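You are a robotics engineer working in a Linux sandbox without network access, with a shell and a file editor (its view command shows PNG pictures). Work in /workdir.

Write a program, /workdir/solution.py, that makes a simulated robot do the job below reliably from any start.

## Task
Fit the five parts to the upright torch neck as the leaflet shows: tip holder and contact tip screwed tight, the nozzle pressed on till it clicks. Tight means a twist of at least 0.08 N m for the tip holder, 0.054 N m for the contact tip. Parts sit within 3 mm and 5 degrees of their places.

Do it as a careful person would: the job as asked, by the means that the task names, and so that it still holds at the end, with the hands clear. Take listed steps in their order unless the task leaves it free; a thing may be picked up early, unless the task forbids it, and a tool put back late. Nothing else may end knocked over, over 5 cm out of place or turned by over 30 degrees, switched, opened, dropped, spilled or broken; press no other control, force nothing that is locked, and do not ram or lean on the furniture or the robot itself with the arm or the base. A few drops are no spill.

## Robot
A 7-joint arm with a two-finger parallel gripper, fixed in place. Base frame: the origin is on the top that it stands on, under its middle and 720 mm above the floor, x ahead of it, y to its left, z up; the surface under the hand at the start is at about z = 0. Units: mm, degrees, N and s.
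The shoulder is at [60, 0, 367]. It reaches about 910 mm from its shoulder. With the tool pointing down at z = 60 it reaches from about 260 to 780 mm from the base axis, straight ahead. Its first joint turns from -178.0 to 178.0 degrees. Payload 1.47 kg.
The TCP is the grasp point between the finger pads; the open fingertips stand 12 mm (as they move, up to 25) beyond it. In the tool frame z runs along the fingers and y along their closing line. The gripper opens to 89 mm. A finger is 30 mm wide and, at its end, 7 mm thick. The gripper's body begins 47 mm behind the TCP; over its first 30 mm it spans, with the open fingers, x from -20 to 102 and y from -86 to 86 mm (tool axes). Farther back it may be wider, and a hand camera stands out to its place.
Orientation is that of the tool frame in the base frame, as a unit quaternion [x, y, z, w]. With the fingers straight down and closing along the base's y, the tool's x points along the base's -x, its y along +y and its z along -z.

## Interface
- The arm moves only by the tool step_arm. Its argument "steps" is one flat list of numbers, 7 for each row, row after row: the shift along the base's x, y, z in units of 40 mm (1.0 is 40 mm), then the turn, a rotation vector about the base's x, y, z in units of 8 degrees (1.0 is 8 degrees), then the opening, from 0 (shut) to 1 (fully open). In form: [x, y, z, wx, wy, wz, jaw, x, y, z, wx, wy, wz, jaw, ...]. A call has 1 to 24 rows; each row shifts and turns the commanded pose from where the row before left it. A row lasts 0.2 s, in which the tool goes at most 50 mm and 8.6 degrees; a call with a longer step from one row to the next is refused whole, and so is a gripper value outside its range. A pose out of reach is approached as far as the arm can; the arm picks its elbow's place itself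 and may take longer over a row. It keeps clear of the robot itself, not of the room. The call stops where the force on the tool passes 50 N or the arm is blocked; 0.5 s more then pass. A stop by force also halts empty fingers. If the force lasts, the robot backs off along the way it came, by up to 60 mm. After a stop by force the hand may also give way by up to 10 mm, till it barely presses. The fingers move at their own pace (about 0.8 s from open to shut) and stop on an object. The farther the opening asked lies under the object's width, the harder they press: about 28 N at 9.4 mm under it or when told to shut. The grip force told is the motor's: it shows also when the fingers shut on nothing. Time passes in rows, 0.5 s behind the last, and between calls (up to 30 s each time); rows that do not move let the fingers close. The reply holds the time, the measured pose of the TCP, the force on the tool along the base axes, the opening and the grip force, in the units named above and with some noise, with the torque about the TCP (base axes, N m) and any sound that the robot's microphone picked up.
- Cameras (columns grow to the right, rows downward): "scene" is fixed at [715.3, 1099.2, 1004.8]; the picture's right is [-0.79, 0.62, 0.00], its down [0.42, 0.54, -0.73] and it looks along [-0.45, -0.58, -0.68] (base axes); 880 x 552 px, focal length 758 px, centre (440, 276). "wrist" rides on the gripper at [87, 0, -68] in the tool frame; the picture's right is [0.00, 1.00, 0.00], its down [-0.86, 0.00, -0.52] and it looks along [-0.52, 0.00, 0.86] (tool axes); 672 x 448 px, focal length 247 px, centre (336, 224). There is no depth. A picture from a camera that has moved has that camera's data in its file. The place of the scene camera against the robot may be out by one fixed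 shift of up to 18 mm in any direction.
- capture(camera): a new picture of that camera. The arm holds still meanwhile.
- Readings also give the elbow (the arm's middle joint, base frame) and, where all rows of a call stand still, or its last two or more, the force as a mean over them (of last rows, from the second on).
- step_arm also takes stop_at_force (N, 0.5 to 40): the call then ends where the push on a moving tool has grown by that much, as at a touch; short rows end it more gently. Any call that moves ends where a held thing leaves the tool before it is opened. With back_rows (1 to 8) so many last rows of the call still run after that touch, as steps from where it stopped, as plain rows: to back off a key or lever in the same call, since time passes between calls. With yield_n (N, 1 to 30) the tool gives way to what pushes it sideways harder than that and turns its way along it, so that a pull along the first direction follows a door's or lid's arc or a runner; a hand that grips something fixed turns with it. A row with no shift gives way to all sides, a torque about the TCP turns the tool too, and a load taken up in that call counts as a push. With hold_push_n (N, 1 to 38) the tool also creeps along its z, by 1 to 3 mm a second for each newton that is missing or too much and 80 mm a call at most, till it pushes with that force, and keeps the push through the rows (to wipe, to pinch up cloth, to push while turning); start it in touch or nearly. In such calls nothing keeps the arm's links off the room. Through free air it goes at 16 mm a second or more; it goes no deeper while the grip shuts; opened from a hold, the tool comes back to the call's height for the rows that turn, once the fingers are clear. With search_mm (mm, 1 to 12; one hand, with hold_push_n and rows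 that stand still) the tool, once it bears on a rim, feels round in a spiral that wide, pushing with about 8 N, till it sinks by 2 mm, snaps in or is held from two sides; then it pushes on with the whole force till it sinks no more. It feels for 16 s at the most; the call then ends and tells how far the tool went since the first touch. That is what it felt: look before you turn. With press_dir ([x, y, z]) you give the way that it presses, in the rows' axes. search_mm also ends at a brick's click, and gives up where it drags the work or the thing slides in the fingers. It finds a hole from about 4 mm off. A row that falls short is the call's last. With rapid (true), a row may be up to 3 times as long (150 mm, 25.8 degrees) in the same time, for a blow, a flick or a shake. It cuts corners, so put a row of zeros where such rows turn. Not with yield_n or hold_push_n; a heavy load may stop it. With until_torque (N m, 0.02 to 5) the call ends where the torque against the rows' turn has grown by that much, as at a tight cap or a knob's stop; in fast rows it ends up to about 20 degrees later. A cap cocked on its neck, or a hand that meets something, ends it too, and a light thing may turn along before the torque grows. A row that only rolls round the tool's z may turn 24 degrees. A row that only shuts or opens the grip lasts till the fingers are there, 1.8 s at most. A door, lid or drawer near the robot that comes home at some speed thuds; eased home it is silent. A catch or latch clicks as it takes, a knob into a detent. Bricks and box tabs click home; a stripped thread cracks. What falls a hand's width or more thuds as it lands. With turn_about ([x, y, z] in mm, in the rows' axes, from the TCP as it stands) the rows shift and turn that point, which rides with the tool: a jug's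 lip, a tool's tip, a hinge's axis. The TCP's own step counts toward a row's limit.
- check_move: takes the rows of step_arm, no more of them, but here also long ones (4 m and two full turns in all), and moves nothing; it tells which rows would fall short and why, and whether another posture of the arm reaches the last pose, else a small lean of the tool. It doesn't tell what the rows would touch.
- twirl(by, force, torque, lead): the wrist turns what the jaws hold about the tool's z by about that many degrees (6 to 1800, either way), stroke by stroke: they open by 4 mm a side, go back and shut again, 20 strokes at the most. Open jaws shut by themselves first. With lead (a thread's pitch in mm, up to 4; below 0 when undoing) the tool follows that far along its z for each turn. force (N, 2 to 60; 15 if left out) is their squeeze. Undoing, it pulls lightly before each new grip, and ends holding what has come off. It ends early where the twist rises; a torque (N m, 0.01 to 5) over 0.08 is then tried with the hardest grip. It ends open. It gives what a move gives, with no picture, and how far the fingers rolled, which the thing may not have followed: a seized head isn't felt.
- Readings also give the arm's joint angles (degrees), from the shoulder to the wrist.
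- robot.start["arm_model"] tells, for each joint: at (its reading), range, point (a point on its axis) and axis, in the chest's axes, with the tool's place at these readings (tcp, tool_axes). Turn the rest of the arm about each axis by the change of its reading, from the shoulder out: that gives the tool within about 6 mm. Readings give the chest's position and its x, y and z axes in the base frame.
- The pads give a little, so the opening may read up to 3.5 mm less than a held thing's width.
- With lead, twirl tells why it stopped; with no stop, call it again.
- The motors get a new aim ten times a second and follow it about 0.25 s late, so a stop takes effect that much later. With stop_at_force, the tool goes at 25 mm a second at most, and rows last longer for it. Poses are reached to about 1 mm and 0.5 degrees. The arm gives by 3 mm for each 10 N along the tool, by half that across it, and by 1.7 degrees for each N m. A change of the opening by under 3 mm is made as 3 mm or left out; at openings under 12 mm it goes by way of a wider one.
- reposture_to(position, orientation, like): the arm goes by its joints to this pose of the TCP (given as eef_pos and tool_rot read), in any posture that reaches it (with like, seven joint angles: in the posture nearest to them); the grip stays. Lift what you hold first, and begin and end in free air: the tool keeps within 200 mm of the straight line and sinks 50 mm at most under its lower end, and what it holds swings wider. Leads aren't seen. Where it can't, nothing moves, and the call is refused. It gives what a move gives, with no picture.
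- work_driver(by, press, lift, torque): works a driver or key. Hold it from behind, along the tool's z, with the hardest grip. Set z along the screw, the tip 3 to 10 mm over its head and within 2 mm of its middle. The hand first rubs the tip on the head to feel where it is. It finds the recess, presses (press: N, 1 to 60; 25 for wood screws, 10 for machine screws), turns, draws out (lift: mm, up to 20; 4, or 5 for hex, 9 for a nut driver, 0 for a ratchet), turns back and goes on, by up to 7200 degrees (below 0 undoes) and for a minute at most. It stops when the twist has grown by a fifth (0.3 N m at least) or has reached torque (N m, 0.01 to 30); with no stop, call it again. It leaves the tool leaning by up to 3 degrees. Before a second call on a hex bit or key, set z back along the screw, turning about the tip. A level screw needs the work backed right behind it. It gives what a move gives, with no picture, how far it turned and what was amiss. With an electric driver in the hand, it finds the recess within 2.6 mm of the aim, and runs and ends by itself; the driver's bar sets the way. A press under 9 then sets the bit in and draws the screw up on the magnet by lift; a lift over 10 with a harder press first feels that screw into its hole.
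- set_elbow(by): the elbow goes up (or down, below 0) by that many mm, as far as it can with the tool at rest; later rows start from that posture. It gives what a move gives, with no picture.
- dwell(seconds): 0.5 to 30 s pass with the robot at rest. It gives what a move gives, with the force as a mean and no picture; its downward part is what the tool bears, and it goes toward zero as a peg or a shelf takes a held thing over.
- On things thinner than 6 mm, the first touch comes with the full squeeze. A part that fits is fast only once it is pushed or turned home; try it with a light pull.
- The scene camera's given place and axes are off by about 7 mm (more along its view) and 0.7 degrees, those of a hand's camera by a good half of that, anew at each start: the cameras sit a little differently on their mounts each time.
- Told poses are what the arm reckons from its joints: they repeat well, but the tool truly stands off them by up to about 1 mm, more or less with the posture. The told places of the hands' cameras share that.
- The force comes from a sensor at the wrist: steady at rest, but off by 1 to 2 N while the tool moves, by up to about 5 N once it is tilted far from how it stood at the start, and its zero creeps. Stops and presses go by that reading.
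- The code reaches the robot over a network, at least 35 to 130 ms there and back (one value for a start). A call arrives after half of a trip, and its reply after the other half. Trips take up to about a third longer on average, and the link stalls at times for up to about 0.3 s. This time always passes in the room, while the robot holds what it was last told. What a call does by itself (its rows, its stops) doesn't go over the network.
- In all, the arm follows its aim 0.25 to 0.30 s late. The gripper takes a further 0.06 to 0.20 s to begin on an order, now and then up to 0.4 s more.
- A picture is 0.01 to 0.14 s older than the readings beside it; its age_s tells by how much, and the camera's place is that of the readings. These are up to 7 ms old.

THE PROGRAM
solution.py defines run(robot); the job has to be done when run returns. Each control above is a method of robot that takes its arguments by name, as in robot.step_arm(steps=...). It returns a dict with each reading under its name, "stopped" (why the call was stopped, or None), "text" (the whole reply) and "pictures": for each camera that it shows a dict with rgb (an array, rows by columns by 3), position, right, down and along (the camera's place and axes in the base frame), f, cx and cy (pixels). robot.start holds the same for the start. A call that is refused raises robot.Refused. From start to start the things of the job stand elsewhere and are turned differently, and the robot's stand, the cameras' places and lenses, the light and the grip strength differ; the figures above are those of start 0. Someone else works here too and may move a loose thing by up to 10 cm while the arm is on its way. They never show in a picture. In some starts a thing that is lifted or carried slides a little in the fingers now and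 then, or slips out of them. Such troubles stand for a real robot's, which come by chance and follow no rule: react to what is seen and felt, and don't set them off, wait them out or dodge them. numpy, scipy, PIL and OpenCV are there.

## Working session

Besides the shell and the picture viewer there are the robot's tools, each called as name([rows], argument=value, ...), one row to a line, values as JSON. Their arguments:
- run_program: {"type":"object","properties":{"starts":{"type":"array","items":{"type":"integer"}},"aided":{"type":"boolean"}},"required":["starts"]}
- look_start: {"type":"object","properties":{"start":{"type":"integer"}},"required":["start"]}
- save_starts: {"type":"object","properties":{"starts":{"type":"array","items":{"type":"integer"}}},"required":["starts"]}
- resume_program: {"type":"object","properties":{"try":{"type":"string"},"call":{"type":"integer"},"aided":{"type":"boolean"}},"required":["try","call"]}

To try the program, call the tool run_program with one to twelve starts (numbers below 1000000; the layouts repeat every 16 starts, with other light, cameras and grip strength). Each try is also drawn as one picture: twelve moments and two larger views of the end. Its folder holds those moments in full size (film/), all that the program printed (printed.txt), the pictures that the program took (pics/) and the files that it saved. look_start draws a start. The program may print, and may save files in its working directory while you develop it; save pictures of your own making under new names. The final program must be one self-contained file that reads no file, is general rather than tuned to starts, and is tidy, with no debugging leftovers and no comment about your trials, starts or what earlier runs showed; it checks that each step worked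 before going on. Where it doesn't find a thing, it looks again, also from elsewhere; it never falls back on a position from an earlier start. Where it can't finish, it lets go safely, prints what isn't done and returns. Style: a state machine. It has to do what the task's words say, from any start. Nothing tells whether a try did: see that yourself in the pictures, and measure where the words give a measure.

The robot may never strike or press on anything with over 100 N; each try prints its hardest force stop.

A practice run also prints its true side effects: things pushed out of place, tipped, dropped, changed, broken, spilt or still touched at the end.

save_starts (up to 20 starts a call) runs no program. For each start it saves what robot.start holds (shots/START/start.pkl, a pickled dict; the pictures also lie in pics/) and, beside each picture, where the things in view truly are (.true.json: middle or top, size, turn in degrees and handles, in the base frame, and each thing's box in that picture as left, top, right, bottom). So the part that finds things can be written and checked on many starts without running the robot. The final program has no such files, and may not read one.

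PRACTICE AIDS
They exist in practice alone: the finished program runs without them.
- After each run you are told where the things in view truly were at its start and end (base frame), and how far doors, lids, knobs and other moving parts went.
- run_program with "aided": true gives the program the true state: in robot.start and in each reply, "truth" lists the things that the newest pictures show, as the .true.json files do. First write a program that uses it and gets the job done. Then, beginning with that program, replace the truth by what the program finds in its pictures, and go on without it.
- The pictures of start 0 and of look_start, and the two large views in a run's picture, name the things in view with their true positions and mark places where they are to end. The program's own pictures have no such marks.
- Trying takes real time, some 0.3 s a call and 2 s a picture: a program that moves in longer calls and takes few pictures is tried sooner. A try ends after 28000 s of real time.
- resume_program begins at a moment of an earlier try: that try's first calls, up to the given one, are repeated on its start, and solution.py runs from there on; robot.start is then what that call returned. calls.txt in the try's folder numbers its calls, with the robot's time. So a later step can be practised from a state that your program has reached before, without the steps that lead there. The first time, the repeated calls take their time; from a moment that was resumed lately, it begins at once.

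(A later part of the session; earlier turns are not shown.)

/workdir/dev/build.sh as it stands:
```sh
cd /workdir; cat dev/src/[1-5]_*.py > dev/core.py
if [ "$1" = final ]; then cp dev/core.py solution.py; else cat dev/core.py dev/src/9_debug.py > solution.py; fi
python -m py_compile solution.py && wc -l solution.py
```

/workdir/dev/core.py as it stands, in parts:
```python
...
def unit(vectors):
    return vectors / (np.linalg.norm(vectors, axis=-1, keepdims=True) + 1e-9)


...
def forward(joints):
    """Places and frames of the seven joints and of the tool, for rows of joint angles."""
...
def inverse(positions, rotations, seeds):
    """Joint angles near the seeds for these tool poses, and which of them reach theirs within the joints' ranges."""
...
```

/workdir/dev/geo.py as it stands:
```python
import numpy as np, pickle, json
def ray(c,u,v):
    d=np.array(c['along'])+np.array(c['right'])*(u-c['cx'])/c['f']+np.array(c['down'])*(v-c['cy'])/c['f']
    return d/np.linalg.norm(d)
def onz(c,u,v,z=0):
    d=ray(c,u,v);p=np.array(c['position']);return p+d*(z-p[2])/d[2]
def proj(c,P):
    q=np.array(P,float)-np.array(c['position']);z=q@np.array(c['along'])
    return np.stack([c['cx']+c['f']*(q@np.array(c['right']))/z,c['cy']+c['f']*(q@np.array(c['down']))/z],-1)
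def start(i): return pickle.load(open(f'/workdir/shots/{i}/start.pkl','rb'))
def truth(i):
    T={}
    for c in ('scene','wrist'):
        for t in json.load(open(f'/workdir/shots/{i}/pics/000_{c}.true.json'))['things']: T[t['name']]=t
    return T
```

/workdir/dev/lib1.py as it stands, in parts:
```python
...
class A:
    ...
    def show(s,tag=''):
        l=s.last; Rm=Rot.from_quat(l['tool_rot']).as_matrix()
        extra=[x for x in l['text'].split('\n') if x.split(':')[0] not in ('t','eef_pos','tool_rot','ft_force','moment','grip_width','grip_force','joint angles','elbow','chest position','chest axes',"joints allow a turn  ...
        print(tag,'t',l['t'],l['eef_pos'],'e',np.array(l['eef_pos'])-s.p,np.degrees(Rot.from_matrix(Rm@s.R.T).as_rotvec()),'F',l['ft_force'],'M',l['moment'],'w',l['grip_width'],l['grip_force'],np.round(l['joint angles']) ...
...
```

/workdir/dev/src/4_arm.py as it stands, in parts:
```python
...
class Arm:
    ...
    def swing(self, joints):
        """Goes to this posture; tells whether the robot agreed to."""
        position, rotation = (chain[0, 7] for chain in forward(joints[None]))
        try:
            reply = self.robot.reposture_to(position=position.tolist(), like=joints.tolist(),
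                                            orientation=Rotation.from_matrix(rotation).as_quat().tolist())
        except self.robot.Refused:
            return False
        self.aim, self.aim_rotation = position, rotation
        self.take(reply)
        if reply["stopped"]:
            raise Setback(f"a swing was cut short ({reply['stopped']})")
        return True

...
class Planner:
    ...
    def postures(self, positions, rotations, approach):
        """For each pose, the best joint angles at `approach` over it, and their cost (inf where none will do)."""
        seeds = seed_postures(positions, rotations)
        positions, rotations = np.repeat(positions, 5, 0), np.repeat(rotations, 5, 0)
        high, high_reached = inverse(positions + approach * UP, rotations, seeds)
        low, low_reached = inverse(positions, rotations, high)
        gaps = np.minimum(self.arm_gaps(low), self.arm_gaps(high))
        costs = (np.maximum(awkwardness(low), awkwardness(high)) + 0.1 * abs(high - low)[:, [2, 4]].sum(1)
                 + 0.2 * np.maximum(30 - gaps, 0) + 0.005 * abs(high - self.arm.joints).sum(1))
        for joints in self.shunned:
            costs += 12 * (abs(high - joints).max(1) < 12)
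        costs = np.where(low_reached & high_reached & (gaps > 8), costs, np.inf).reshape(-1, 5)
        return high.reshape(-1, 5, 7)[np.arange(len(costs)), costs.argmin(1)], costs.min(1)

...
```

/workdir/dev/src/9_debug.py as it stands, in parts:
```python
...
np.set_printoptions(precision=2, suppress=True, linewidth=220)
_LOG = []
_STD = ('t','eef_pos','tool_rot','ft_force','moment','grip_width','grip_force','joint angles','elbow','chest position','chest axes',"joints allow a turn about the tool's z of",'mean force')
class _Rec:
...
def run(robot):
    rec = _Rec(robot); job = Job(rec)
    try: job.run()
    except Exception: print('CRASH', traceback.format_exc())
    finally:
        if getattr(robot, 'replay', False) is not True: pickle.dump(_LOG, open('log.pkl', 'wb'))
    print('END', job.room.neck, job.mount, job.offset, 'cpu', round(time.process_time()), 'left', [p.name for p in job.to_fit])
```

```bash
cd /workdir; cat > dev/m2.py <<'E'
import sys,re;sys.path.insert(0,'dev')
from mock import *
def dev(a,b):
    P,F=forward(np.linspace(a,b,30));p=P[:,7];u=unit(p[-1]-p[0]);s=np.clip((p-p[0])@u,0,np.linalg.norm(p[-1]-p[0]))
    R=Rotation.from_matrix(F[:,7]);d=(R[-1]*R[0].inv()).as_rotvec();S=Rotation.from_rotvec(np.outer(np.linspace(0,1,30),d))*R[0]
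    q=np.array([a],float)
    for k,t in enumerate(np.linspace(0,1,30)): q,ok=inverse((p[0]+t*(p[-1]-p[0]))[None],S[k].as_matrix()[None],q)
    return 'dev',int(np.linalg.norm(p-p[0]-s[:,None]*u,axis=1).max()),'sink',int(min(p[0,2],p[-1,2])-p[:,2].min()),'rot',int(np.degrees((R*S.inv()).magnitude().max())),'dq',int(abs(np.array(b)-a).max()),'cart',(q[0]-b).round().astype(int).tolist()
for l in open('runs/015_start0/printed.txt'):
    m=re.findall(r'\[([^\]]*)\]',l)
    if len(m)>2: print(l[:3],m[1],*dev(*[np.array(x.split(),float) for x in m[:2]]))
print('ok',dev([118,35,-67,84,-148,-82,153],[107.9,24.55,-50.25,93.375,-110.775,-44.2,114.9]))
print('REF',dev([106,24,-48,93,-113,-44,116],[97.6,13.7,-33.5,102.25,-73.85,-6.8,76.6]))
print('ok',dev([106,24,-48,93,-113,-44,116],[100,20,-26,136,-162,-28,130]))
print('REF',dev([100,20,-26,136,-162,-28,130],[77,7,0,138,0,36,0]))
E
python dev/m2.py
```

```text
ok   55.  -8.   0. 120.   0.  68.   0. dev 224 sink 0 rot 53 dq 154 cart [27, 34, -40, -37, -163, -145, 166]
ok   50.  -8.   0. 120.   0.  68.   0. dev 19 sink 0 rot 0 dq 40 cart [-2, 0, 2, 0, 0, 0, 0]
ok   50.  -8.   0. 120.   0.  30.   0. dev 14 sink 0 rot 0 dq 38 cart [-2, 0, 2, 0, 1, 0, 0]
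ok   50.  -8.   0. 120.   0.  68.   0. dev 14 sink 0 rot 0 dq 38 cart [-2, 0, 2, 0, 0, 0, 0]
ok   50.  -8.   0. 120.   0.   5.   0. dev 38 sink 0 rot 0 dq 63 cart [-3, 0, 3, 0, 2, 0, -1]
ok   50.  -8.   0. 120.   0.  68.   0. dev 38 sink 0 rot 0 dq 63 cart [-4, 0, 4, 0, 1, 0, -1]
ok   50.  -8.   0. 120.   0. -10.   0. dev 57 sink 0 rot 0 dq 78 cart [0, 0, 2, 0, 15, 0, -14]
ok   50.  -8.   0. 120.   0.  68.   0. dev 57 sink 0 rot 0 dq 78 cart [0, 0, 0, 0, 0, 0, 0]
ok   50.  -8.   0. 120.  60.  68.   0. dev 27 sink 0 rot 0 dq 60 cart [-3, 0, 2, 0, 0, 0, 0]
ok   50.  -8.   0. 120.   0.  68.   0. dev 26 sink 0 rot 0 dq 60 cart [-2, 0, 2, 0, 0, 0, 0]
ok   50.  -8.   0. 120. 100.  68.   0. dev 70 sink 0 rot 0 dq 99 cart [-5, 0, 4, 0, 0, 1, 0]
ok   50.  -8.   0. 120.   0.  68.   0. dev 71 sink 0 rot 0 dq 100 cart [-5, 0, 5, 0, 1, 0, -1]
ok   50.  20.   0. 120.  85.  75.  90. dev 45 sink 0 rot 15 dq 90 cart [-1, 0, 1, 0, 0, 0, 0]
ok   50.  -8.   0. 120.   0.  68.   0. dev 43 sink 0 rot 15 dq 90 cart [-2, 0, 2, 0, 0, 0, 0]
REF  50.  20.   0. 120. 140.  10.   0. dev 141 sink 0 rot 25 dq 140 cart [1, 0, -1, 0, 0, 0, 0]
ok   50.  30.   0. 125.  60. -10.   0. dev 101 sink 0 rot 15 dq 78 cart [2, -1, -12, 7, -65, -1, 60]
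ok   50.  -8.   0. 120.   0.  68.   0. dev 97 sink 0 rot 14 dq 78 cart [22, -1, -21, 0, -3, 0, 3]
REF  50.  30.   0. 125. 160. -25.   0. dev 180 sink 0 rot 45 dq 160 cart [-10, -16, -2, 28, -198, 37, 187]
ok   50.  -8.   0. 120.   0.  68. 160. dev 0 sink 0 rot 0 dq 160 cart [-1, 0, 1, 0, 0, 0, 0]
ok   50.  -8.   0. 120.   0.  68.   0. dev 0 sink 0 rot 0 dq 159 cart [-4, 0, 3, 0, 1, 0, 0]
REF  120.   -8.    0.  120.    0.   68. -160. dev 78 sink 0 rot 173 dq 160 cart [-11, 0, 10, 0, 2, 0, 359]
ok   50.  20.   0. 150.   0.  10.   0. dev 40 sink 0 rot 0 dq 58 cart [1, 0, -1, 0, 2, 0, -1]
ok   50.  20.   0. 150.  40.   8. -40. dev 2 sink 0 rot 0 dq 42 cart [-12, 0, 9, 2, -16, -2, 12]
ok   50.  20.   0. 150.  80.   3. -80. dev 4 sink 0 rot 0 dq 42 cart [-7, 0, 7, 1, -3, -2, 2]
ok    50.   20.    0.  150.  120.   -5. -100. dev 7 sink 0 rot 0 dq 41 cart [1, 0, -1, 0, -1, 0, 2]
ok    50.   20.    0.  150.  160.  -10. -120. dev 8 sink 0 rot 0 dq 42 cart [-6, -1, 14, 6, -32, 0, 39]
REF  50.  20.   0. 150.   0.  10.   0. dev 55 sink 0 rot 9 dq 150 cart [-10, 17, 14, -32, 161, -37, -161]
ok ('dev', 28, 'sink', 11, 'rot', 7, 'dq', 38, 'cart', [8, 5, -13, 1, 9, -6, -3])
REF ('dev', 28, 'sink', 0, 'rot', 6, 'dq', 39, 'cart', [13, 9, -18, -17, -51, -10, 60])
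ok ('dev', 45, 'sink', 0, 'rot', 6, 'dq', 49, 'cart', [17, 4, -22, 2, 18, -3, -19])
REF ('dev', 79, 'sink', 1, 'rot', 30, 'dq', 162, 'cart', [20, 27, -28, -35, -160, -86, 162])
```

```bash
cd /workdir; python - <<'E'
s=open('dev/src/4_arm.py').read()
s=s.replace('''        """Goes to this posture; tells whether the robot agreed to."""''','''        """Goes to this posture, in shorter legs where the robot finds no way at once; tells whether it got there."""''')
s=s.replace('''        except self.robot.Refused:
            return False
''','''        except self.robot.Refused:
            return abs(joints - self.joints).max() > 25 and self.swing((joints + self.joints) / 2) and self.swing(joints)
''')
s=s.replace("+ 0.2 * np.maximum(30 - gaps, 0) + 0.005 * abs(high - self.arm.joints).sum(1))","+ 0.2 * np.maximum(30 - gaps, 0) + 0.005 * abs(high - self.arm.joints).sum(1))\n        if len(self.load):\n            costs += 0.2 * np.maximum(abs(high[:, 4] - self.arm.joints[4]) - 100, 0)")
open('dev/src/4_arm.py','w').write(s)
E
sh dev/build.sh
```

```text
1471 solution.py
```

run_program(starts=[0], aided=true)

```text
start 0: the program ran to its end; ended at 741 s after 369 calls; force stops 1, the hardest at 50 N; side effects: none; picture: runs/016_start0/film.png
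truly, at the start (base frame, mm): insulating ring middle [119.0, 285.0, 6.0], turned 78.0 degrees; gas diffuser middle [245.0, 523.0, 10.0], turned -129.0 degrees; tip holder middle [49.0, 442.0, 8.0], turned 113.0 degrees; contact tip middle [25.0, 532.0, 6.0], turned 116.0 degrees; gas nozzle middle [72.0, 557.0, 14.0], turned -28.0 degrees
truly, at the end (base frame, mm): insulating ring middle [152.0, 415.0, 91.0], turned 47.0 degrees; contact tip middle [152.0, 415.0, 149.0], turned -31.0 degrees; gas nozzle middle [152.0, 415.0, 133.0], turned -65.0 degrees; leaflet middle [-219.0, 374.0, 133.0], turned 80.0 degrees
tep t702.1 [151.9,414.5,213.1] F[0.1,0.7,-0.8] w27.6 q[76,1,2,136,0,43,1]    
   [349] stepG t705.8 [152.3,414.3,176.0] F[0.3,1.0,-1.1] w27.6 q[75,6,2,138,-1,36,1]    
   [350] stepG t711.2 [152.6,414.5,156.9] F[0.2,0.6,-1.1] w27.6 q[75,9,2,138,-1,33,1]    
   [351] stepG t714.5 [152.1,415.1,148.8] F[-0.1,0.9,-0.3] w27.6 q[75,10,3,138,-1,32,1]   TOUCH 
== press gas nozzle held P([ 0.12 -0.    5.8 ] az-180.0 el-89.9) truth ([152.0, 415.0, 143.0], 0)
   [352] step t716.1 [152.1,415.1,148.8] F[0.0,0.7,0.2] w44.1 q[75,10,3,138,-1,32,1]    
   [353] step t717.4 [151.9,414.9,216.2] F[0.7,0.5,-0.2] w44.1 q[74,1,4,136,0,43,1]    
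   [354] step t718.4 [151.9,414.9,215.9] F[0.6,0.7,-0.1] w44.1 q[74,1,4,136,0,43,1]    
   [355] step t720.3 [151.9,414.9,215.9] F[0.6,0.6,-0.1] w0.0 q[74,1,4,136,0,43,1]    
   [356] stepG t725.0 [151.8,414.8,202.5] F[0.2,0.6,-0.2] w0.0 q[74,3,4,136,0,41,1]   TOUCH 
   [357] step t726.3 [152.3,415.3,202.2] F[0.1,0.6,3.3] w0.0 q[74,3,4,136,0,41,1]    
   [358] step t727.6 [152.8,415.5,201.7] F[0.3,0.1,6.8] w0.0 q[74,3,4,136,0,41,1]    
   [359] step t728.8 [152.0,415.3,199.2] F[0.3,0.5,6.4] w0.0 q[74,3,4,137,0,40,1]    
   [360] step t730.1 [152.1,415.2,199.0] F[0.0,-0.2,10.6] w0.0 q[74,3,4,137,0,40,1]    
   [361] step t731.3 [152.2,415.6,198.4] F[-0.2,-0.9,13.8] w0.0 q[74,3,4,137,0,40,1]    
   [362] step t732.6 [152.4,416.1,197.9] F[-0.2,-1.3,17.6] w0.0 q[74,3,4,137,0,40,1]    
   [363] step t733.8 [152.7,416.3,197.5] F[-0.6,-1.9,20.5] w0.0 q[74,3,4,137,0,40,1]    
   [364] step t735.0 [152.7,414.7,193.3] F[0.3,1.0,0.4] w0.0 q[74,4,4,137,0,39,1]    ['heard: snap', 'stops so far: 1, the hardest at 50 N', 'stopped in row 3: the force on the tool passed its limit at 50 N (the ']
   [365] step t736.0 [152.3,414.7,195.1] F[0.6,0.9,-0.1] w0.0 q[74,3,4,137,0,39,1]    ['stops so far: 1, the hardest at 50 N']
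   [366] step t737.1 [151.4,414.5,213.8] F[0.3,1.2,-0.2] w0.0 q[73,1,4,136,0,42,1]    ['stops so far: 1, the hardest at 50 N']
== confirm gas nozzle held None truth ([152.0, 415.0, 133.0], 0)
   [367] step t738.9 [151.4,414.5,213.7] F[0.2,1.3,-0.1] w59.5 q[73,1,4,136,0,42,1]    ['stops so far: 1, the hardest at 50 N']
   [368] picture 67
gas nozzle: fitted
== finish  held None truth None
   [369] step t740.5 [151.4,415.2,299.5] F[0.4,0.9,-0.2] w59.5 q[72,-7,5,129,1,57,0]    ['stops so far: 1, the hardest at 50 N']
All five parts are fitted.
END [152.05 414.86   0.  ] [-1.79 -1.45 -0.89 -0.01  0.44 -0.42] [-0.06  1.38 -0.  ] cpu 20 left []
```

```bash
cd /workdir; cat > dev/show.sh <<'E'
# usage: show.sh run  -> condensed log
grep -v "^   \[[0-9]*\] \(repo\|step \|picture\)\|^   refine\|^   choose\|^   candidates\|^   fit_\|band_con" runs/$1*/printed.txt | sed 's/ q\[[^]]*\]//; s/insulating //; s/contact //; s/gas //; s/tip holder/holder/' | cut -c1-${2:-200}
E
sh dev/show.sh 016 | tail -n +8
```

```text
   [50] stepG t70.8 [118.8,284.1,33.9] F[0.5,0.3,0.2] w45.8    
   [51] stepG t73.3 [118.8,284.2,26.7] F[-0.2,0.0,0.6] w45.8    
== carry_to_torch ring held P([ 0.2  0.  20.7] az0.0 el-90.0) truth ([119.0, 286.0, 51.0], 0)
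   [56] REFUSED reposture_to it found no way there; nothing moved [ 77.   7.  -0. 138.   0.  36.   0.]
   [57] REFUSED reposture_to it found no way there; nothing moved [ 88.  13. -13. 137. -81.   4.  65.]
== slip_on ring held P([ 0.2  0.  20.7] az0.0 el-90.0) truth ([152.0, 415.0, 136.0], 0)
   [65] stepG t89.2 [152.0,414.8,140.8] F[0.0,0.0,-0.2] w28.0    
   [66] stepG t94.6 [151.6,414.5,121.7] F[0.4,0.1,-0.2] w28.0    
   [67] stepG t98.4 [152.0,414.7,111.4] F[-0.1,0.0,0.4] w28.0   TOUCH 
== release ring held P([ 0.2  0.  20.7] az0.0 el-90.0) truth ([152.0, 415.0, 91.0], 0)
== confirm ring held None truth ([152.0, 415.0, 91.0], 0)
ring: fitted
== search holder held None truth ([49.0, 442.0, 8.0], 90)
== inspect holder held None truth ([49.0, 442.0, 8.0], 90)
   identify (0.89 P([ 48.22 441.87   7.9 ] az-67.0 el0.0) 6.52) 0.0s
== take holder held None truth ([49.0, 442.0, 8.0], 90)
   [94] stepG t135.9 [51.9,432.5,36.3] F[0.7,-0.2,0.0] w33.9    
   [95] stepG t138.9 [51.8,432.2,28.1] F[0.8,0.0,0.1] w33.9    
== roll_over holder held P([-2.74 -0.   22.69] az0.0 el-18.2) truth ([48.0, 442.0, 52.0], 90)
   [100] REFUSED reposture_to it found no way there; nothing moved [  51.   42.    0.   95.   84.   70. -134.]
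   [101] REFUSED reposture_to it found no way there; nothing moved [ 65.  34.   1. 108. -35.  25. -95.]
   [102] REFUSED reposture_to it found no way there; nothing moved [ 73.  30.   1. 114. -94.   3. -75.]
   [109] stepG t158.8 [289.4,607.5,31.4] F[2.4,-0.7,0.6] w16.1    
   [110] stepG t161.8 [289.6,607.9,25.6] F[2.7,-0.4,1.0] w16.1   TOUCH 
== inspect holder held None truth ([276.0, 624.0, 14.0], 0)
   identify (0.85 P([275.46 624.19  14.  ] az0.0 el90.0) 4.37) 0.0s
== take holder held None truth ([276.0, 624.0, 14.0], 0)
   [125] stepG t184.7 [275.8,624.2,39.7] F[0.0,0.2,-0.1] w33.9    
   [126] stepG t187.1 [275.8,624.6,33.6] F[0.4,0.4,-0.1] w33.9    
== carry_to_torch holder held P([-0.47  0.   18.3 ] az-0.0 el-89.9) truth ([276.0, 624.0, 60.0], 0)
== slip_on holder held P([-0.47  0.   18.3 ] az-0.0 el-89.9) truth ([153.0, 415.0, 144.0], 0)
   [137] stepG t199.0 [152.6,415.1,155.0] F[0.2,0.3,-0.7] w16.1    
   [138] stepG t201.4 [152.2,414.9,148.5] F[0.4,0.4,-0.3] w16.1   TOUCH 
== screw holder held P([-0.47  0.   18.3 ] az-0.0 el-89.9) truth ([152.0, 415.0, 130.0], 0)
   [139] twir t262.4 [152.3,414.3,143.5] F[0.0,0.4,-0.3] w25.2  {'by': 1440, 'force': 20, 'torque': 0.12, 'lead': 1.5}  ['fingers rolled: 1060.0', 'strokes: 7']
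   [140] twir t282.6 [151.8,413.9,143.7] F[0.5,0.5,0.2] w25.2  {'by': 1440, 'force': 20, 'torque': 0.12, 'lead': 1.5}  ['fingers rolled: 1.0', 'strokes: 2', 'stopped: the twist at the wrist rose to th
   [145] stepG t293.5 [152.0,415.1,163.4] F[0.3,0.4,0.3] w0.0    
   [146] stepG t294.6 [152.2,415.3,163.3] F[0.3,0.2,0.2] w0.0   TOUCH 
== confirm holder held None truth ([152.0, 415.0, 125.0], 0)
holder: fitted
== search diffuser held None truth ([245.0, 523.0, 10.0], 0)
== inspect diffuser held None truth ([245.0, 523.0, 10.0], 0)
   identify (0.94 P([244.79 523.15  10.  ] az0.0 el90.0) 1.00) 0.0s
== take diffuser held None truth ([245.0, 523.0, 10.0], 0)
   [172] stepG t330.3 [244.9,523.7,34.7] F[0.1,0.6,0.1] w40.2    
   [173] stepG t332.8 [245.4,523.8,28.6] F[0.0,0.6,0.1] w40.2    
== carry_to_torch diffuser held P([ 0.07 -0.   18.7 ] az-180.0 el-89.9) truth ([245.0, 524.0, 55.0], 0)
== slip_on diffuser held P([ 0.07 -0.   18.7 ] az-180.0 el-89.9) truth ([151.0, 414.0, 159.0], 0)
   [183] stepG t342.9 [151.6,414.9,170.4] F[0.1,0.5,-0.3] w21.7    
   [184] stepG t348.4 [152.4,414.7,151.3] F[-0.3,0.5,-0.4] w21.7    
   [185] stepG t349.7 [152.1,414.6,150.3] F[0.1,0.3,0.1] w21.7   TOUCH 
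   [187] stepG t369.4 [151.4,415.1,139.4] F[0.3,0.7,0.8] w21.7   TOUCH 
== release diffuser held P([ 0.07 -0.   18.7 ] az-180.0 el-89.9) truth ([151.0, 415.0, 121.0], 0)
== confirm diffuser held None truth ([152.0, 415.0, 121.0], 0)
diffuser: fitted
== search tip held None truth ([25.0, 532.0, 6.0], 90)
== inspect tip held None truth ([25.0, 532.0, 6.0], 90)
   identify (0.89 P([ 24.95 531.85   5.9 ] az-153.9 el0.0) 1.40) 0.0s
== take tip held None truth ([25.0, 532.0, 6.0], 90)
   [215] stepG t406.1 [25.6,532.5,32.7] F[0.2,0.3,-0.2] w29.7    
   [216] stepG t409.2 [26.1,532.6,24.7] F[0.1,1.0,0.4] w29.7   TOUCH 
== move_aside tip held P([ 1.29  0.   19.51] az-0.0 el0.2) truth ([25.0, 532.0, 56.0], 90)
   [224] stepG t421.7 [276.3,509.8,34.5] F[0.1,0.6,-0.3] w11.5    
   [225] stepG t426.0 [276.1,509.2,25.3] F[0.4,0.2,0.8] w11.5   TOUCH 
== inspect tip held None truth ([276.0, 510.0, 6.0], 90)
   identify (0.94 P([276.02 510.3    5.9 ] az85.8 el0.0) 1.94) 0.0s
== take tip held None truth ([276.0, 510.0, 6.0], 90)
   [237] stepG t442.3 [276.6,517.4,35.5] F[-0.6,0.5,-0.3] w29.7    
   [238] stepG t445.2 [276.5,517.2,28.6] F[-0.2,0.3,-0.2] w29.7    
== roll_over tip held P([ 0.7   0.   23.54] az0.0 el-18.0) truth ([277.0, 510.0, 51.0], 90)
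   [245] stepG t459.2 [263.2,522.2,31.0] F[2.2,-0.6,0.7] w11.9    
   [246] stepG t462.1 [263.0,522.3,25.9] F[1.5,-0.9,2.6] w11.9   TOUCH 
== inspect tip held None truth ([248.0, 540.0, 17.0], 0)
   identify (0.87 P([247.93 539.75  16.5 ] az0.0 el90.0) 1.97) 0.0s
== take tip held None truth ([248.0, 540.0, 17.0], 0)
   [261] stepG t485.4 [247.8,539.4,42.0] F[0.1,0.1,-0.2] w30.1    
   [262] stepG t487.8 [247.7,539.2,34.2] F[0.3,1.0,0.4] w30.1    
== carry_to_torch tip held P([ 0.42  0.   17.9 ] az0.0 el-90.0) truth ([248.0, 540.0, 62.0], 0)
== slip_on tip held P([ 0.42  0.   17.9 ] az0.0 el-90.0) truth ([152.0, 415.0, 166.0], 0)
   [274] stepG t500.0 [151.7,414.8,176.7] F[0.1,0.4,-0.3] w11.9    
   [275] stepG t502.1 [151.9,414.7,172.8] F[-0.1,0.4,-0.5] w11.9   TOUCH 
   [277] stepG t510.8 [152.0,414.3,170.5] F[-0.1,0.8,0.1] w11.9   TOUCH 
== screw tip held P([ 0.42  0.   17.9 ] az0.0 el-90.0) truth ([152.0, 415.0, 153.0], 0)
   [278] twir t571.1 [151.9,414.3,166.2] F[0.3,0.6,-0.3] w18.9  {'by': 1440, 'force': 20, 'torque': 0.085, 'lead': 1.25}  ['fingers rolled: 1050.0', 'strokes: 7']
   [279] twir t591.1 [151.7,414.3,165.8] F[0.3,0.3,0.0] w18.9  {'by': 1440, 'force': 20, 'torque': 0.085, 'lead': 1.25}  ['fingers rolled: 10.0', 'strokes: 2', 'stopped: the twist at the wrist rose to
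   [284] stepG t602.0 [152.1,415.2,189.5] F[-0.1,0.6,0.5] w0.0    
   [285] stepG t603.1 [152.1,415.1,189.5] F[-0.2,0.4,0.9] w0.0   TOUCH 
== confirm tip held None truth ([152.0, 415.0, 149.0], 0)
tip: fitted
== search nozzle held None truth ([72.0, 557.0, 14.0], 90)
== inspect nozzle held None truth ([72.0, 557.0, 14.0], 90)
   identify (0.86 P([ 71.62 557.91  14.  ] az-118.7 el0.0) 4.34) 0.1s
== take nozzle held None truth ([72.0, 557.0, 14.0], 90)
   [310] stepG t641.1 [71.5,558.7,35.7] F[0.8,0.7,0.1] w45.5    
   [311] stepG t644.0 [72.1,558.6,27.3] F[0.8,0.6,0.5] w45.5    
== roll_over nozzle held P([ 5.31  0.   13.2 ] az-0.0 el-18.1) truth ([71.0, 557.0, 57.0], 90)
   [318] stepG t658.4 [257.5,528.2,42.8] F[2.7,-0.2,0.3] w27.6    
   [319] stepG t662.8 [257.0,527.8,33.4] F[2.2,-0.2,1.7] w27.6   TOUCH 
== inspect nozzle held None truth ([248.0, 539.0, 36.0], 0)
   identify (0.43 P([247.28 539.21  36.  ] az0.0 el90.0) 9.25) 0.1s
   identify (0.66 P([247.4  538.97  36.  ] az0.0 el90.0) 9.31) 0.1s
== take nozzle held None truth ([248.0, 539.0, 36.0], 0)
   [337] stepG t689.4 [248.2,539.3,54.7] F[0.0,0.7,-0.3] w45.8    
   [338] stepG t690.5 [248.3,539.3,50.0] F[0.5,0.9,0.0] w45.8    
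   [339] stepG t693.1 [248.2,538.8,41.9] F[-0.1,0.7,-0.3] w45.8    
== carry_to_torch nozzle held P([ 0.12 -0.    5.8 ] az-180.0 el-89.9) truth ([248.0, 539.0, 106.0], 0)
== slip_on nozzle held P([ 0.12 -0.    5.8 ] az-180.0 el-89.9) truth ([152.0, 415.0, 212.0], 0)
   [349] stepG t705.8 [152.3,414.3,176.0] F[0.3,1.0,-1.1] w27.6    
   [350] stepG t711.2 [152.6,414.5,156.9] F[0.2,0.6,-1.1] w27.6    
   [351] stepG t714.5 [152.1,415.1,148.8] F[-0.1,0.9,-0.3] w27.6   TOUCH 
== press nozzle held P([ 0.12 -0.    5.8 ] az-180.0 el-89.9) truth ([152.0, 415.0, 143.0], 0)
   [356] stepG t725.0 [151.8,414.8,202.5] F[0.2,0.6,-0.2] w0.0   TOUCH 
== confirm nozzle held None truth ([152.0, 415.0, 133.0], 0)
nozzle: fitted
== finish  held None truth None
All five parts are fitted.
END [152.05 414.86   0.  ] [-1.79 -1.45 -0.89 -0.01  0.44 -0.42] [-0.06  1.38 -0.  ] cpu 20 left []
```

View /workdir/runs/016_start0/film.png

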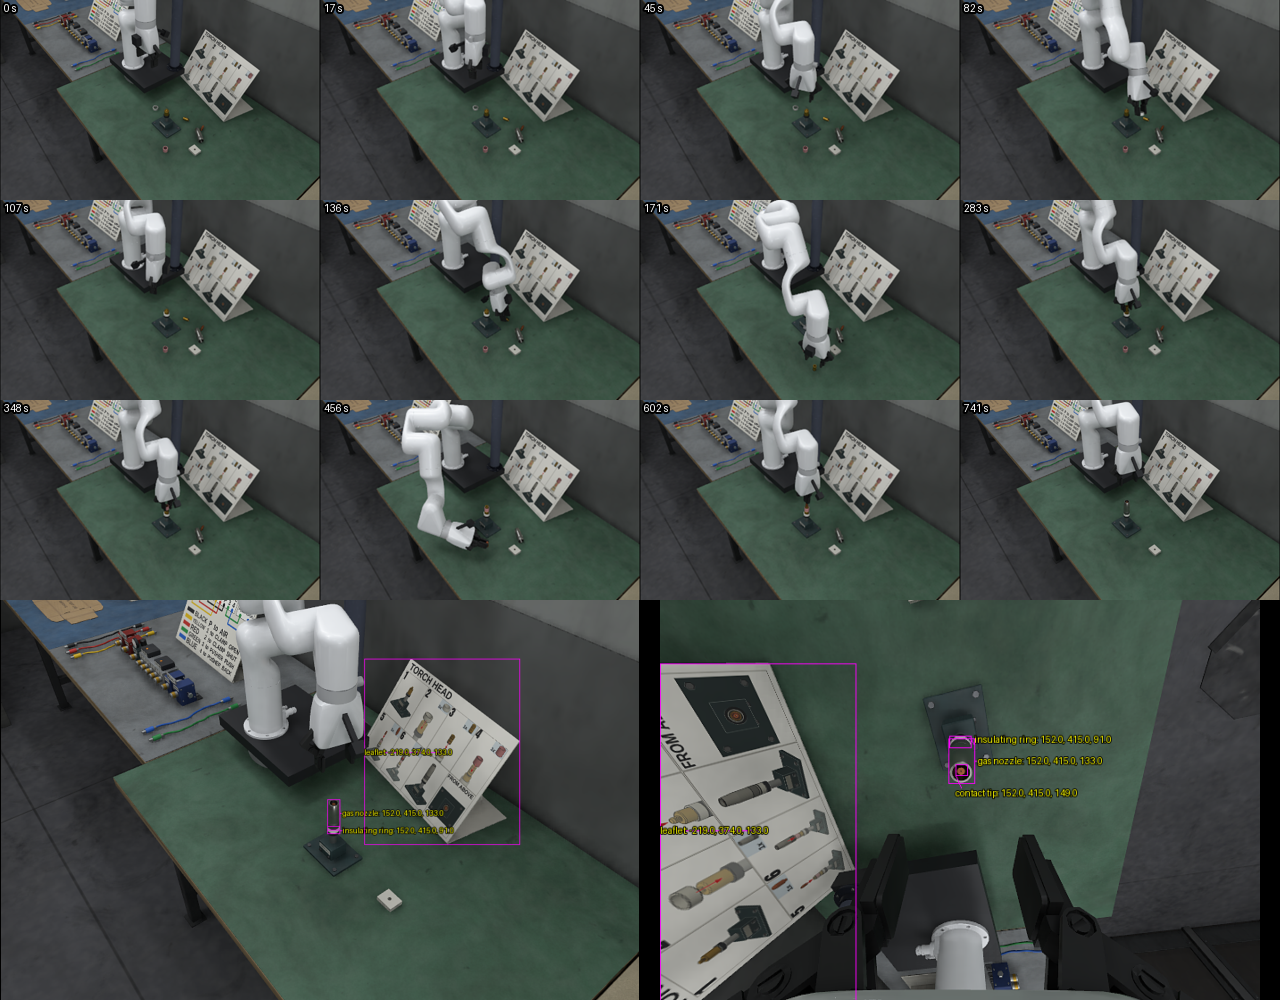

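```bash
cd /workdir; python - <<'E'
s=open('dev/src/9_debug.py').read()
s=s.replace("_LOG = []\n","""_LOG = []; _TXT = []; _OWN = []
import builtins
def print(*a):
    line = ' '.join(str(x) for x in a); _TXT.append(line)
    if not line.startswith(('  ', '==')) and not line.endswith('fitted'): builtins.print(line[:1500])
""")
s+="""
    open('debug.txt', 'w').write('\\n'.join(_TXT) + '\\n')
"""
s=s.replace("print('END', job.room.neck, job.mount, job.offset, 'cpu', round(time.process_time()), 'left', [p.name for p in job.to_fit])","print('  END', job.room.neck, job.mount, job.offset, 'cpu', round(time.process_time()), 'left', [p.name for p in job.to_fit])")
open('dev/src/9_debug.py','w').write(s)
E
sed -i 's/printed.txt/debug.txt/' dev/show.sh; sh dev/build.sh
```

```text
1477 solution.py
```

run_program(starts=[1,2,3,4,5,6,7,8], aided=true)

```text
start 1: the program ran to its end; ended at 505 s after 430 calls; force stops 0; side effects: none; picture: runs/017_start1/film.png
truly, at the start (base frame, mm): insulating ring middle [280.0, 227.0, 6.0], turned 76.0 degrees; gas diffuser middle [568.0, 196.0, 10.0], turned -104.0 degrees; tip holder middle [224.0, 77.0, 8.0], turned 23.0 degrees; contact tip middle [312.0, 100.0, 6.0], turned 56.0 degrees; gas nozzle middle [633.0, 248.0, 14.0], turned -33.0 degrees; leaflet middle [211.0, 416.0, 133.0], turned 45.0 degrees
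truly, at the end (base frame, mm): insulating ring middle [280.0, 227.0, 6.0], turned 76.0 degrees; gas diffuser middle [568.0, 196.0, 10.0], turned -104.0 degrees; tip holder middle [224.0, 77.0, 8.0], turned 23.0 degrees; contact tip middle [312.0, 100.0, 6.0], turned 56.0 degrees; gas nozzle middle [633.0, 248.0, 14.0], turned -33.0 degrees; leaflet middle [211.0, 416.0, 133.0], turned 45.0 degrees
insulating ring: not found
insulating ring: there is no way to take hold of it
insulating ring: not found
insulating ring: there is no way to take hold of it
insulating ring: there is no way to take hold of it
insulating ring: not found
insulating ring: there is no way to take hold of it
insulating ring: not found
insulating ring: there is no way to take hold of it
insulating ring: not found
insulating ring: not found
Not done: insulating ring, tip holder, gas diffuser, contact tip, gas nozzle

start 2: the program ran to its end; ended at 1333 s after 854 calls; force stops 0; side effects: th nozzle on the floor; picture: runs/017_start2/film.png
truly, at the start (base frame, mm): insulating ring middle [324.0, 426.0, 6.0], turned 178.0 degrees; gas diffuser middle [560.0, 482.0, 10.0], turned 160.0 degrees; tip holder middle [423.0, 108.0, 8.0], turned 13.0 degrees; contact tip middle [225.0, 354.0, 6.0], turned -88.0 degrees; gas nozzle middle [663.0, 266.0, 14.0], turned -44.0 degrees; leaflet middle [504.0, -54.0, 133.0], turned -176.0 degrees
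truly, at the end (base frame, mm): insulating ring middle [435.0, 252.0, 91.0], turned 154.0 degrees; gas diffuser middle [435.0, 252.0, 121.0], turned 141.0 degrees; tip holder middle [435.0, 252.0, 125.0], turned -10.0 degrees; contact tip middle [435.0, 252.0, 149.0], turned -131.0 degrees
tip holder: not found
tip holder: a move was cut short (stopped in row 3: the held thing left the tool; the commanded pose is now the measured one)
tip holder: a move was cut short (stopped in row 3: the held thing left the tool; the commanded pose is now the measured one)
contact tip: it does not go onto the torch
gas nozzle: a move was cut short (stopped in row 1: the held thing left the tool; the commanded pose is now the measured one)
gas nozzle: a swing was cut short (the held thing left the tool; the commanded pose is now the measured one)
gas nozzle: not found
gas nozzle: it is no longer where it was
gas nozzle: not found
gas nozzle: not found
gas nozzle: not found
gas nozzle: not found
gas nozzle: not found
gas nozzle: not found
gas nozzle: not found
Not done: gas nozzle

start 3: the program ran to its end; ended at 1047 s after 654 calls; force stops 0; side effects: none; picture: runs/017_start3/film.png
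truly, at the start (base frame, mm): insulating ring middle [649.0, 402.0, 6.0], turned -54.0 degrees; gas diffuser middle [382.0, 276.0, 10.0], turned 26.0 degrees; tip holder middle [438.0, 20.0, 8.0], turned 71.0 degrees; contact tip middle [367.0, 136.0, 6.0], turned -20.0 degrees; gas nozzle middle [639.0, 159.0, 14.0], turned 162.0 degrees; leaflet middle [680.0, -42.0, 133.0], turned -139.0 degrees
truly, at the end (base frame, mm): insulating ring middle [483.0, 204.0, 91.0], turned -62.0 degrees; gas diffuser middle [483.0, 203.0, 121.0], turned 11.0 degrees; tip holder middle [483.0, 203.0, 125.0], turned 139.0 degrees; contact tip middle [483.0, 203.0, 149.0], turned 151.0 degrees; gas nozzle middle [635.0, 244.0, 36.0], turned 139.0 degrees
gas nozzle: not found
gas nozzle: not found
gas nozzle: not found
gas nozzle: not found
gas nozzle: not found
gas nozzle: not found
gas nozzle: not found
gas nozzle: not found
gas nozzle: not found
gas nozzle: not found
gas nozzle: not found
Not done: gas nozzle

start 4: the program ran to its end; ended at 1144 s after 695 calls; force stops 0; side effects: none; picture: runs/017_start4/film.png
truly, at the start (base frame, mm): insulating ring middle [526.0, 98.0, 6.0], turned -125.0 degrees; gas diffuser middle [386.0, 174.0, 10.0], turned 36.0 degrees; tip holder middle [406.0, 269.0, 8.0], turned -115.0 degrees; contact tip middle [394.0, 15.0, 6.0], turned -156.0 degrees; gas nozzle middle [636.0, 323.0, 14.0], turned -7.0 degrees; leaflet middle [687.0, -56.0, 133.0], turned -148.0 degrees
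truly, at the end (base frame, mm): insulating ring middle [483.0, 203.0, 91.0], turned -111.0 degrees; gas diffuser middle [483.0, 203.0, 121.0], turned 4.0 degrees; tip holder middle [483.0, 203.0, 125.0], turned 158.0 degrees; contact tip middle [483.0, 203.0, 149.0], turned -154.0 degrees; gas nozzle middle [495.0, 355.0, 36.0], turned 180.0 degrees
contact tip: a swing was cut short (the held thing left the tool; the commanded pose is now the measured one)
gas nozzle: not found
gas nozzle: not found
gas nozzle: not found
gas nozzle: not found
gas nozzle: not found
gas nozzle: not found
gas nozzle: not found
gas nozzle: not found
gas nozzle: not found
gas nozzle: not found
gas nozzle: not found
Not done: gas nozzle

start 5: the program ran to its end; ended at 1150 s after 678 calls; force stops 0; side effects: none; picture: runs/017_start5/film.png
truly, at the start (base frame, mm): insulating ring middle [521.0, -462.0, 6.0], turned -129.0 degrees; gas diffuser middle [297.0, -309.0, 10.0], turned 176.0 degrees; tip holder middle [459.0, -147.0, 8.0], turned 30.0 degrees; contact tip middle [341.0, -173.0, 6.0], turned -122.0 degrees; gas nozzle middle [437.0, -413.0, 14.0], turned -148.0 degrees
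truly, at the end (base frame, mm): insulating ring middle [416.0, -271.0, 91.0], turned -121.0 degrees; gas diffuser middle [415.0, -271.0, 121.0], turned -171.0 degrees; tip holder middle [415.0, -271.0, 125.0], turned -109.0 degrees; contact tip middle [415.0, -271.0, 149.0], turned 68.0 degrees; gas nozzle middle [567.0, -258.0, 36.0], turned -18.0 degrees; leaflet middle [186.0, -496.0, 133.0], turned 144.0 degrees
tip holder: not found
contact tip: it is not in the fingers, which are 0.0 mm apart
gas nozzle: not found
gas nozzle: not found
gas nozzle: a swing was cut short (the arm was blocked (forearm on something outside); the commanded pose is now the measured one)
gas nozzle: a swing was cut short (the arm was blocked (hand on something outside); the commanded pose is now the measured one)
gas nozzle: not found
gas nozzle: a swing was cut short (the held thing left the tool; the commanded pose is now the measured one)
gas nozzle: a move was cut short (stopped in row 3: the held thing left the tool; the commanded pose is now the measured one)
gas nozzle: not found
gas nozzle: not found
gas nozzle: not found
gas nozzle: not found
Not done: gas nozzle

start 6: the program ran to its end; ended at 930 s after 593 calls; force stops 0; side effects: none; picture: runs/017_start6/film.png
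truly, at the start (base frame, mm): insulating ring middle [449.0, -168.0, 6.0], turned -41.0 degrees; gas diffuser middle [362.0, -380.0, 10.0], turned 163.0 degrees; tip holder middle [496.0, -336.0, 8.0], turned 23.0 degrees; contact tip middle [396.0, -331.0, 8.0], turned -91.0 degrees; gas nozzle middle [278.0, -279.0, 14.0], turned -94.0 degrees
truly, at the end (base frame, mm): insulating ring middle [416.0, -271.0, 91.0], turned -55.0 degrees; gas diffuser middle [415.0, -271.0, 121.0], turned -153.0 degrees; tip holder middle [415.0, -271.0, 125.0], turned -154.0 degrees; contact tip middle [399.0, -337.0, 8.0], turned -70.0 degrees; gas nozzle middle [278.0, -279.0, 14.0], turned -94.0 degrees; leaflet middle [182.0, -491.0, 133.0], turned 128.0 degrees
tip holder: it does not go onto the torch
tip holder: a swing was cut short (the held thing left the tool; the commanded pose is now the measured one)
contact tip: it has shifted toward something else
contact tip: not found
contact tip: not found
contact tip: it is not in the fingers, which are 0.0 mm apart
contact tip: it is not in the fingers, which are 0.0 mm apart
contact tip: it has shifted toward something else
contact tip: it is not in the fingers, which are 0.0 mm apart
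contact tip: there is no way to take hold of it
contact tip: not found
contact tip: it has shifted toward something else
contact tip: not found
Not done: contact tip, gas nozzle

start 7: the program ran to its end; ended at 1121 s after 766 calls; force stops 0; side effects: none; picture: runs/017_start7/film.png
truly, at the start (base frame, mm): insulating ring middle [206.0, 305.0, 6.0], turned 151.0 degrees; gas diffuser middle [264.0, 287.0, 10.0], turned -88.0 degrees; tip holder middle [294.0, 545.0, 8.0], turned 72.0 degrees; contact tip middle [332.0, 673.0, 6.0], turned -101.0 degrees; gas nozzle middle [311.0, 604.0, 14.0], turned 168.0 degrees
truly, at the end (base frame, mm): insulating ring middle [202.0, 415.0, 91.0], turned 158.0 degrees; gas diffuser middle [202.0, 415.0, 121.0], turned -71.0 degrees; tip holder middle [202.0, 415.0, 125.0], turned 1.0 degrees; contact tip middle [202.0, 415.0, 149.0], turned -49.0 degrees; gas nozzle middle [326.0, 511.0, 36.0], turned -57.0 degrees; leaflet middle [-29.0, 510.0, 133.0], turned 105.0 degrees
tip holder: it is no longer where it was
gas nozzle: not found
gas nozzle: not found
gas nozzle: not found
gas nozzle: not found
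gas nozzle: not found
gas nozzle: not found
gas nozzle: not found
gas nozzle: not found
gas nozzle: not found
gas nozzle: not found
gas nozzle: not found
Not done: gas nozzle

start 8: the program ran to its end; ended at 1293 s after 838 calls; force stops 0; side effects: none; picture: runs/017_start8/film.png
truly, at the start (base frame, mm): insulating ring middle [115.0, 392.0, 6.0], turned 114.0 degrees; gas diffuser middle [278.0, 354.0, 10.0], turned -128.0 degrees; tip holder middle [211.0, 317.0, 8.0], turned -161.0 degrees; contact tip middle [162.0, 475.0, 6.0], turned 140.0 degrees; gas nozzle middle [239.0, 730.0, 14.0], turned -139.0 degrees; leaflet middle [-70.0, 542.0, 133.0], turned 103.0 degrees
truly, at the end (base frame, mm): insulating ring middle [252.0, 465.0, 91.0], turned 160.0 degrees; gas diffuser middle [251.0, 465.0, 121.0], turned -118.0 degrees; tip holder middle [252.0, 465.0, 125.0], turned -89.0 degrees; contact tip middle [252.0, 465.0, 149.0], turned -59.0 degrees; gas nozzle middle [404.0, 450.0, 36.0], turned 37.0 degrees
tip holder: a move was cut short (stopped in row 3: the held thing left the tool; the commanded pose is now the measured one)
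gas nozzle: a swing was cut short (the held thing left the tool; the commanded pose is now the measured one)
gas nozzle: not found
gas nozzle: a move was cut short (stopped in row 3: the held thing left the tool; the commanded pose is now the measured one)
gas nozzle: not found
gas nozzle: not found
gas nozzle: not found
gas nozzle: not found
gas nozzle: not found
gas nozzle: not found
gas nozzle: not found
gas nozzle: not found
Not done: gas nozzle
```

```bash
cd /workdir; ls runs/017_start1; for i in 2 4 5 6 8; do echo "#### $i"; grep -B7 "left the tool; the comm.*)$" runs/017_start$i/debug.txt | grep -v "^   refine\|^   choose\|picture" | sed 's/ q\[[^]]*\]//; s/like\[[^]]*\]//' | cut -c1-150; done
```

```text
calls.txt
debug.txt
film
film.png
log.pkl
pics
printed.txt
solution.py
#### 2
   [122] step t161.4 [365.5,185.3,80.5] F[-0.1,0.1,-0.1] w34.0    
   [123] stepG t165.6 [366.1,185.2,37.2] F[0.2,0.0,0.2] w34.0    
   [124] stepG t168.9 [366.0,185.5,28.6] F[0.0,0.3,0.2] w34.0   TOUCH 
   [125] step t170.0 [365.8,185.3,29.6] F[-0.1,0.4,-0.3] w34.0    
   [126] step t171.6 [365.8,185.4,29.5] F[-0.1,0.3,-0.2] w16.1    
   [128] step t173.0 [365.8,184.8,80.0] F[-0.2,0.3,-0.4] w0.0    ['stopped in row 3: the held thing left the tool; the commanded pose is ']
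tip holder: a move was cut short (stopped in row 3: the held thing left the tool; the commanded pose is now the measured one)
--
   [157] step t214.3 [368.9,194.9,80.6] F[-0.4,-0.2,-0.2] w34.0    
   [158] step t215.3 [368.8,194.9,80.6] F[-0.4,0.0,-0.3] w34.0    
   [159] stepG t219.5 [368.3,195.3,37.2] F[-0.8,0.1,-0.3] w34.0    
   [160] stepG t222.3 [368.3,195.3,28.7] F[-0.3,0.0,-0.2] w34.0    
   [161] step t223.9 [368.8,196.0,30.3] F[-0.7,0.2,3.9] w16.1    
   [163] step t225.3 [368.6,195.6,78.9] F[-0.4,0.1,-0.1] w0.0    ['stopped in row 3: the held thing left the tool; the commanded pose is ']
tip holder: a move was cut short (stopped in row 3: the held thing left the tool; the commanded pose is now the measured one)
--
   [452] step t805.0 [660.5,267.6,72.1] F[-0.2,-0.4,-1.5] w28.1    
== roll_over gas nozzle held P([ 5.12  0.   13.48] az-0.0 el-17.8) truth ([662.0, 265.0, 58.0], 90)
   [453] repo t807.3 [660.4,267.6,162.0] F[-0.3,0.1,-1.0] w28.1    
   [454] repo t810.4 [602.0,300.1,80.8] F[-0.4,0.0,0.2] w27.1    
   [455] step t810.9 [601.8,300.1,80.6] F[-0.6,0.0,0.4] w0.0    ['stopped in row 1: the held thing left the tool; the commanded pose is ']
gas nozzle: a move was cut short (stopped in row 1: the held thing left the tool; the commanded pose is now the measured one)
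--
   [485] step t854.5 [653.2,278.0,28.5] F[-0.3,-1.0,2.7] w27.6    
   [487] step t856.0 [653.4,277.9,72.3] F[0.3,-0.2,-0.9] w27.6    
== roll_over gas nozzle held P([ 5.1   0.   13.59] az-0.0 el-18.1) truth ([655.0, 277.0, 58.0], 90)
   [488] REFUSED reposture_to it found no way there; nothing moved [  17.   49.    0.  102.   88.   70. -149.]
   [489] repo t859.6 [588.0,322.3,74.5] F[0.0,-1.4,-0.8] w0.0    ['stopped: the held thing left the tool; the commanded pose is now the m']
gas nozzle: a swing was cut short (the held thing left the tool; the commanded pose is now the measured one)
#### 4
   [231] stepG t418.6 [690.6,214.0,35.6] F[0.2,-0.5,0.2] w29.4    
   [232] step t420.4 [690.7,214.0,35.7] F[0.2,-0.5,0.2] w12.1    
   [234] step t422.0 [691.0,213.4,80.7] F[0.2,-0.3,-0.2] w12.1    
== carry_to_torch contact tip held P([ 0.1  0.  19.2] az-0.0 el-89.9) truth ([691.0, 214.0, 62.0], 0)
   [235] repo t423.5 [614.6,224.2,169.6] F[-0.8,1.5,-0.3] w0.0    ['stopped: the held thing left the tool; the commanded pose is now the m']
contact tip: a swing was cut short (the held thing left the tool; the commanded pose is now the measured one)
#### 5
   [481] step t860.7 [438.1,-412.7,29.3] F[0.1,-0.6,-0.1] w28.1    ['hardest press of base, trunk or arm so far: 49 N', 'stops so far: 2']
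   [483] step t862.0 [438.0,-412.7,74.3] F[-0.2,-0.2,-1.3] w28.1    ['hardest press of base, trunk or arm so far: 49 N', 'stops so far: 2']
== roll_over gas nozzle held P([ 4.7   0.   14.56] az0.0 el-18.1) truth ([437.0, -413.0, 59.0], 90)
   [484] REFUSED reposture_to it found no way there; nothing moved [ -54.   31.   -0.  110.   85.   71. -139.]
   [485] repo t865.9 [472.7,-364.6,111.3] F[-1.2,-0.9,-0.1] w0.0    ['heard: thud', 'hardest press of base, trunk or arm so far: 49 N', 'stops so far:
gas nozzle: a swing was cut short (the held thing left the tool; the commanded pose is now the measured one)
--
   [537] step t940.5 [566.4,-258.2,74.8] F[0.2,0.2,-0.4] w46.4    ['hardest press of base, trunk or arm so far: 49 N', 'stops so far: 2']
   [538] stepG t944.4 [566.3,-258.8,36.3] F[0.1,0.1,0.1] w46.4    ['hardest press of base, trunk or arm so far: 49 N', 'stops so far: 2']
   [539] stepG t947.6 [566.8,-258.9,27.5] F[0.0,0.3,0.1] w46.4   TOUCH ['hardest press of base, trunk or arm so far: 49 N', 'stops so far: 2']
   [540] step t948.7 [566.9,-258.9,29.3] F[0.3,0.1,-0.3] w46.4    ['hardest press of base, trunk or arm so far: 49 N', 'stops so far: 2']
   [541] step t950.3 [566.9,-258.9,29.2] F[0.2,0.4,0.2] w27.0    ['hardest press of base, trunk or arm so far: 49 N', 'stops so far: 2']
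   [543] step t951.7 [566.7,-258.7,74.8] F[0.2,0.4,-0.4] w0.0    ['hardest press of base, trunk or arm so far: 49 N', 'stops so far: 2', 'stopped in r
gas nozzle: a move was cut short (stopped in row 3: the held thing left the tool; the commanded pose is now the measured one)
#### 6
== recover tip holder held P([ 0.45  0.   19.  ] az-0.0 el-89.9) truth ([416.0, -272.0, 133.0], 90)
   [129] step t222.8 [417.5,-272.3,158.5] F[-0.1,-0.4,-0.4] w13.9    
   [130] step t223.8 [416.7,-272.2,183.4] F[0.1,-0.1,-0.1] w13.9    
== move_aside tip holder held P([ 0.45  0.   19.  ] az-0.0 el-89.9) truth ([415.0, -272.0, 158.0], 90)
   [131] repo t225.0 [417.0,-272.1,223.9] F[0.1,-0.7,-0.2] w13.9    
   [132] repo t227.2 [482.6,-145.6,118.2] F[-0.1,-0.4,0.3] w0.0    ['stopped: the held thing left the tool; the commanded pose is now the m']
tip holder: a swing was cut short (the held thing left the tool; the commanded pose is now the measured one)
#### 8
   [116] step t160.8 [375.7,450.0,78.3] F[0.3,0.0,-0.2] w33.8    
   [117] step t161.8 [376.1,449.9,77.3] F[0.3,-0.1,-0.2] w33.8    
   [118] stepG t165.4 [375.9,449.9,39.9] F[0.2,0.1,-0.1] w33.8    
   [119] stepG t167.8 [375.9,449.9,33.6] F[0.3,-0.3,-0.3] w33.8    
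   [120] step t169.6 [375.9,449.9,32.6] F[0.2,0.1,-0.2] w15.8    
   [122] step t171.0 [375.6,449.5,78.0] F[0.0,0.0,-0.5] w0.0    ['stopped in row 3: the held thing left the tool; the commanded pose is ']
tip holder: a move was cut short (stopped in row 3: the held thing left the tool; the commanded pose is now the measured one)
--
   [363] stepG t666.9 [240.9,731.7,28.1] F[0.6,0.1,0.4] w46.4    
   [364] step t668.5 [241.3,732.3,28.8] F[1.2,1.1,1.9] w28.1    
   [366] step t669.8 [240.5,732.0,72.6] F[0.7,0.1,-0.8] w28.1    
== roll_over gas nozzle held P([ 5.67  0.   13.72] az0.0 el-17.9) truth ([238.0, 730.0, 58.0], 90)
   [367] repo t672.6 [241.8,730.3,109.3] F[0.6,0.1,0.0] w0.0    ['stopped: the held thing left the tool; the commanded pose is now the m']
gas nozzle: a swing was cut short (the held thing left the tool; the commanded pose is now the measured one)
--
   [484] step t862.4 [434.0,479.9,74.4] F[-0.5,-0.7,-0.1] w45.7    
   [485] stepG t866.2 [434.2,479.9,35.4] F[-0.4,-0.6,0.0] w45.7    
   [486] stepG t869.0 [434.1,479.9,28.1] F[-0.4,-0.5,-0.2] w45.7    
   [487] step t870.6 [434.2,480.0,28.7] F[-0.1,-1.1,1.8] w27.7    
   [489] step t872.0 [433.7,480.2,73.2] F[-0.4,-0.7,-0.3] w0.0    ['stopped in row 3: the held thing left the tool; the commanded pose is ']
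gas nozzle: a move was cut short (stopped in row 3: the held thing left the tool; the commanded pose is now the measured one)
```

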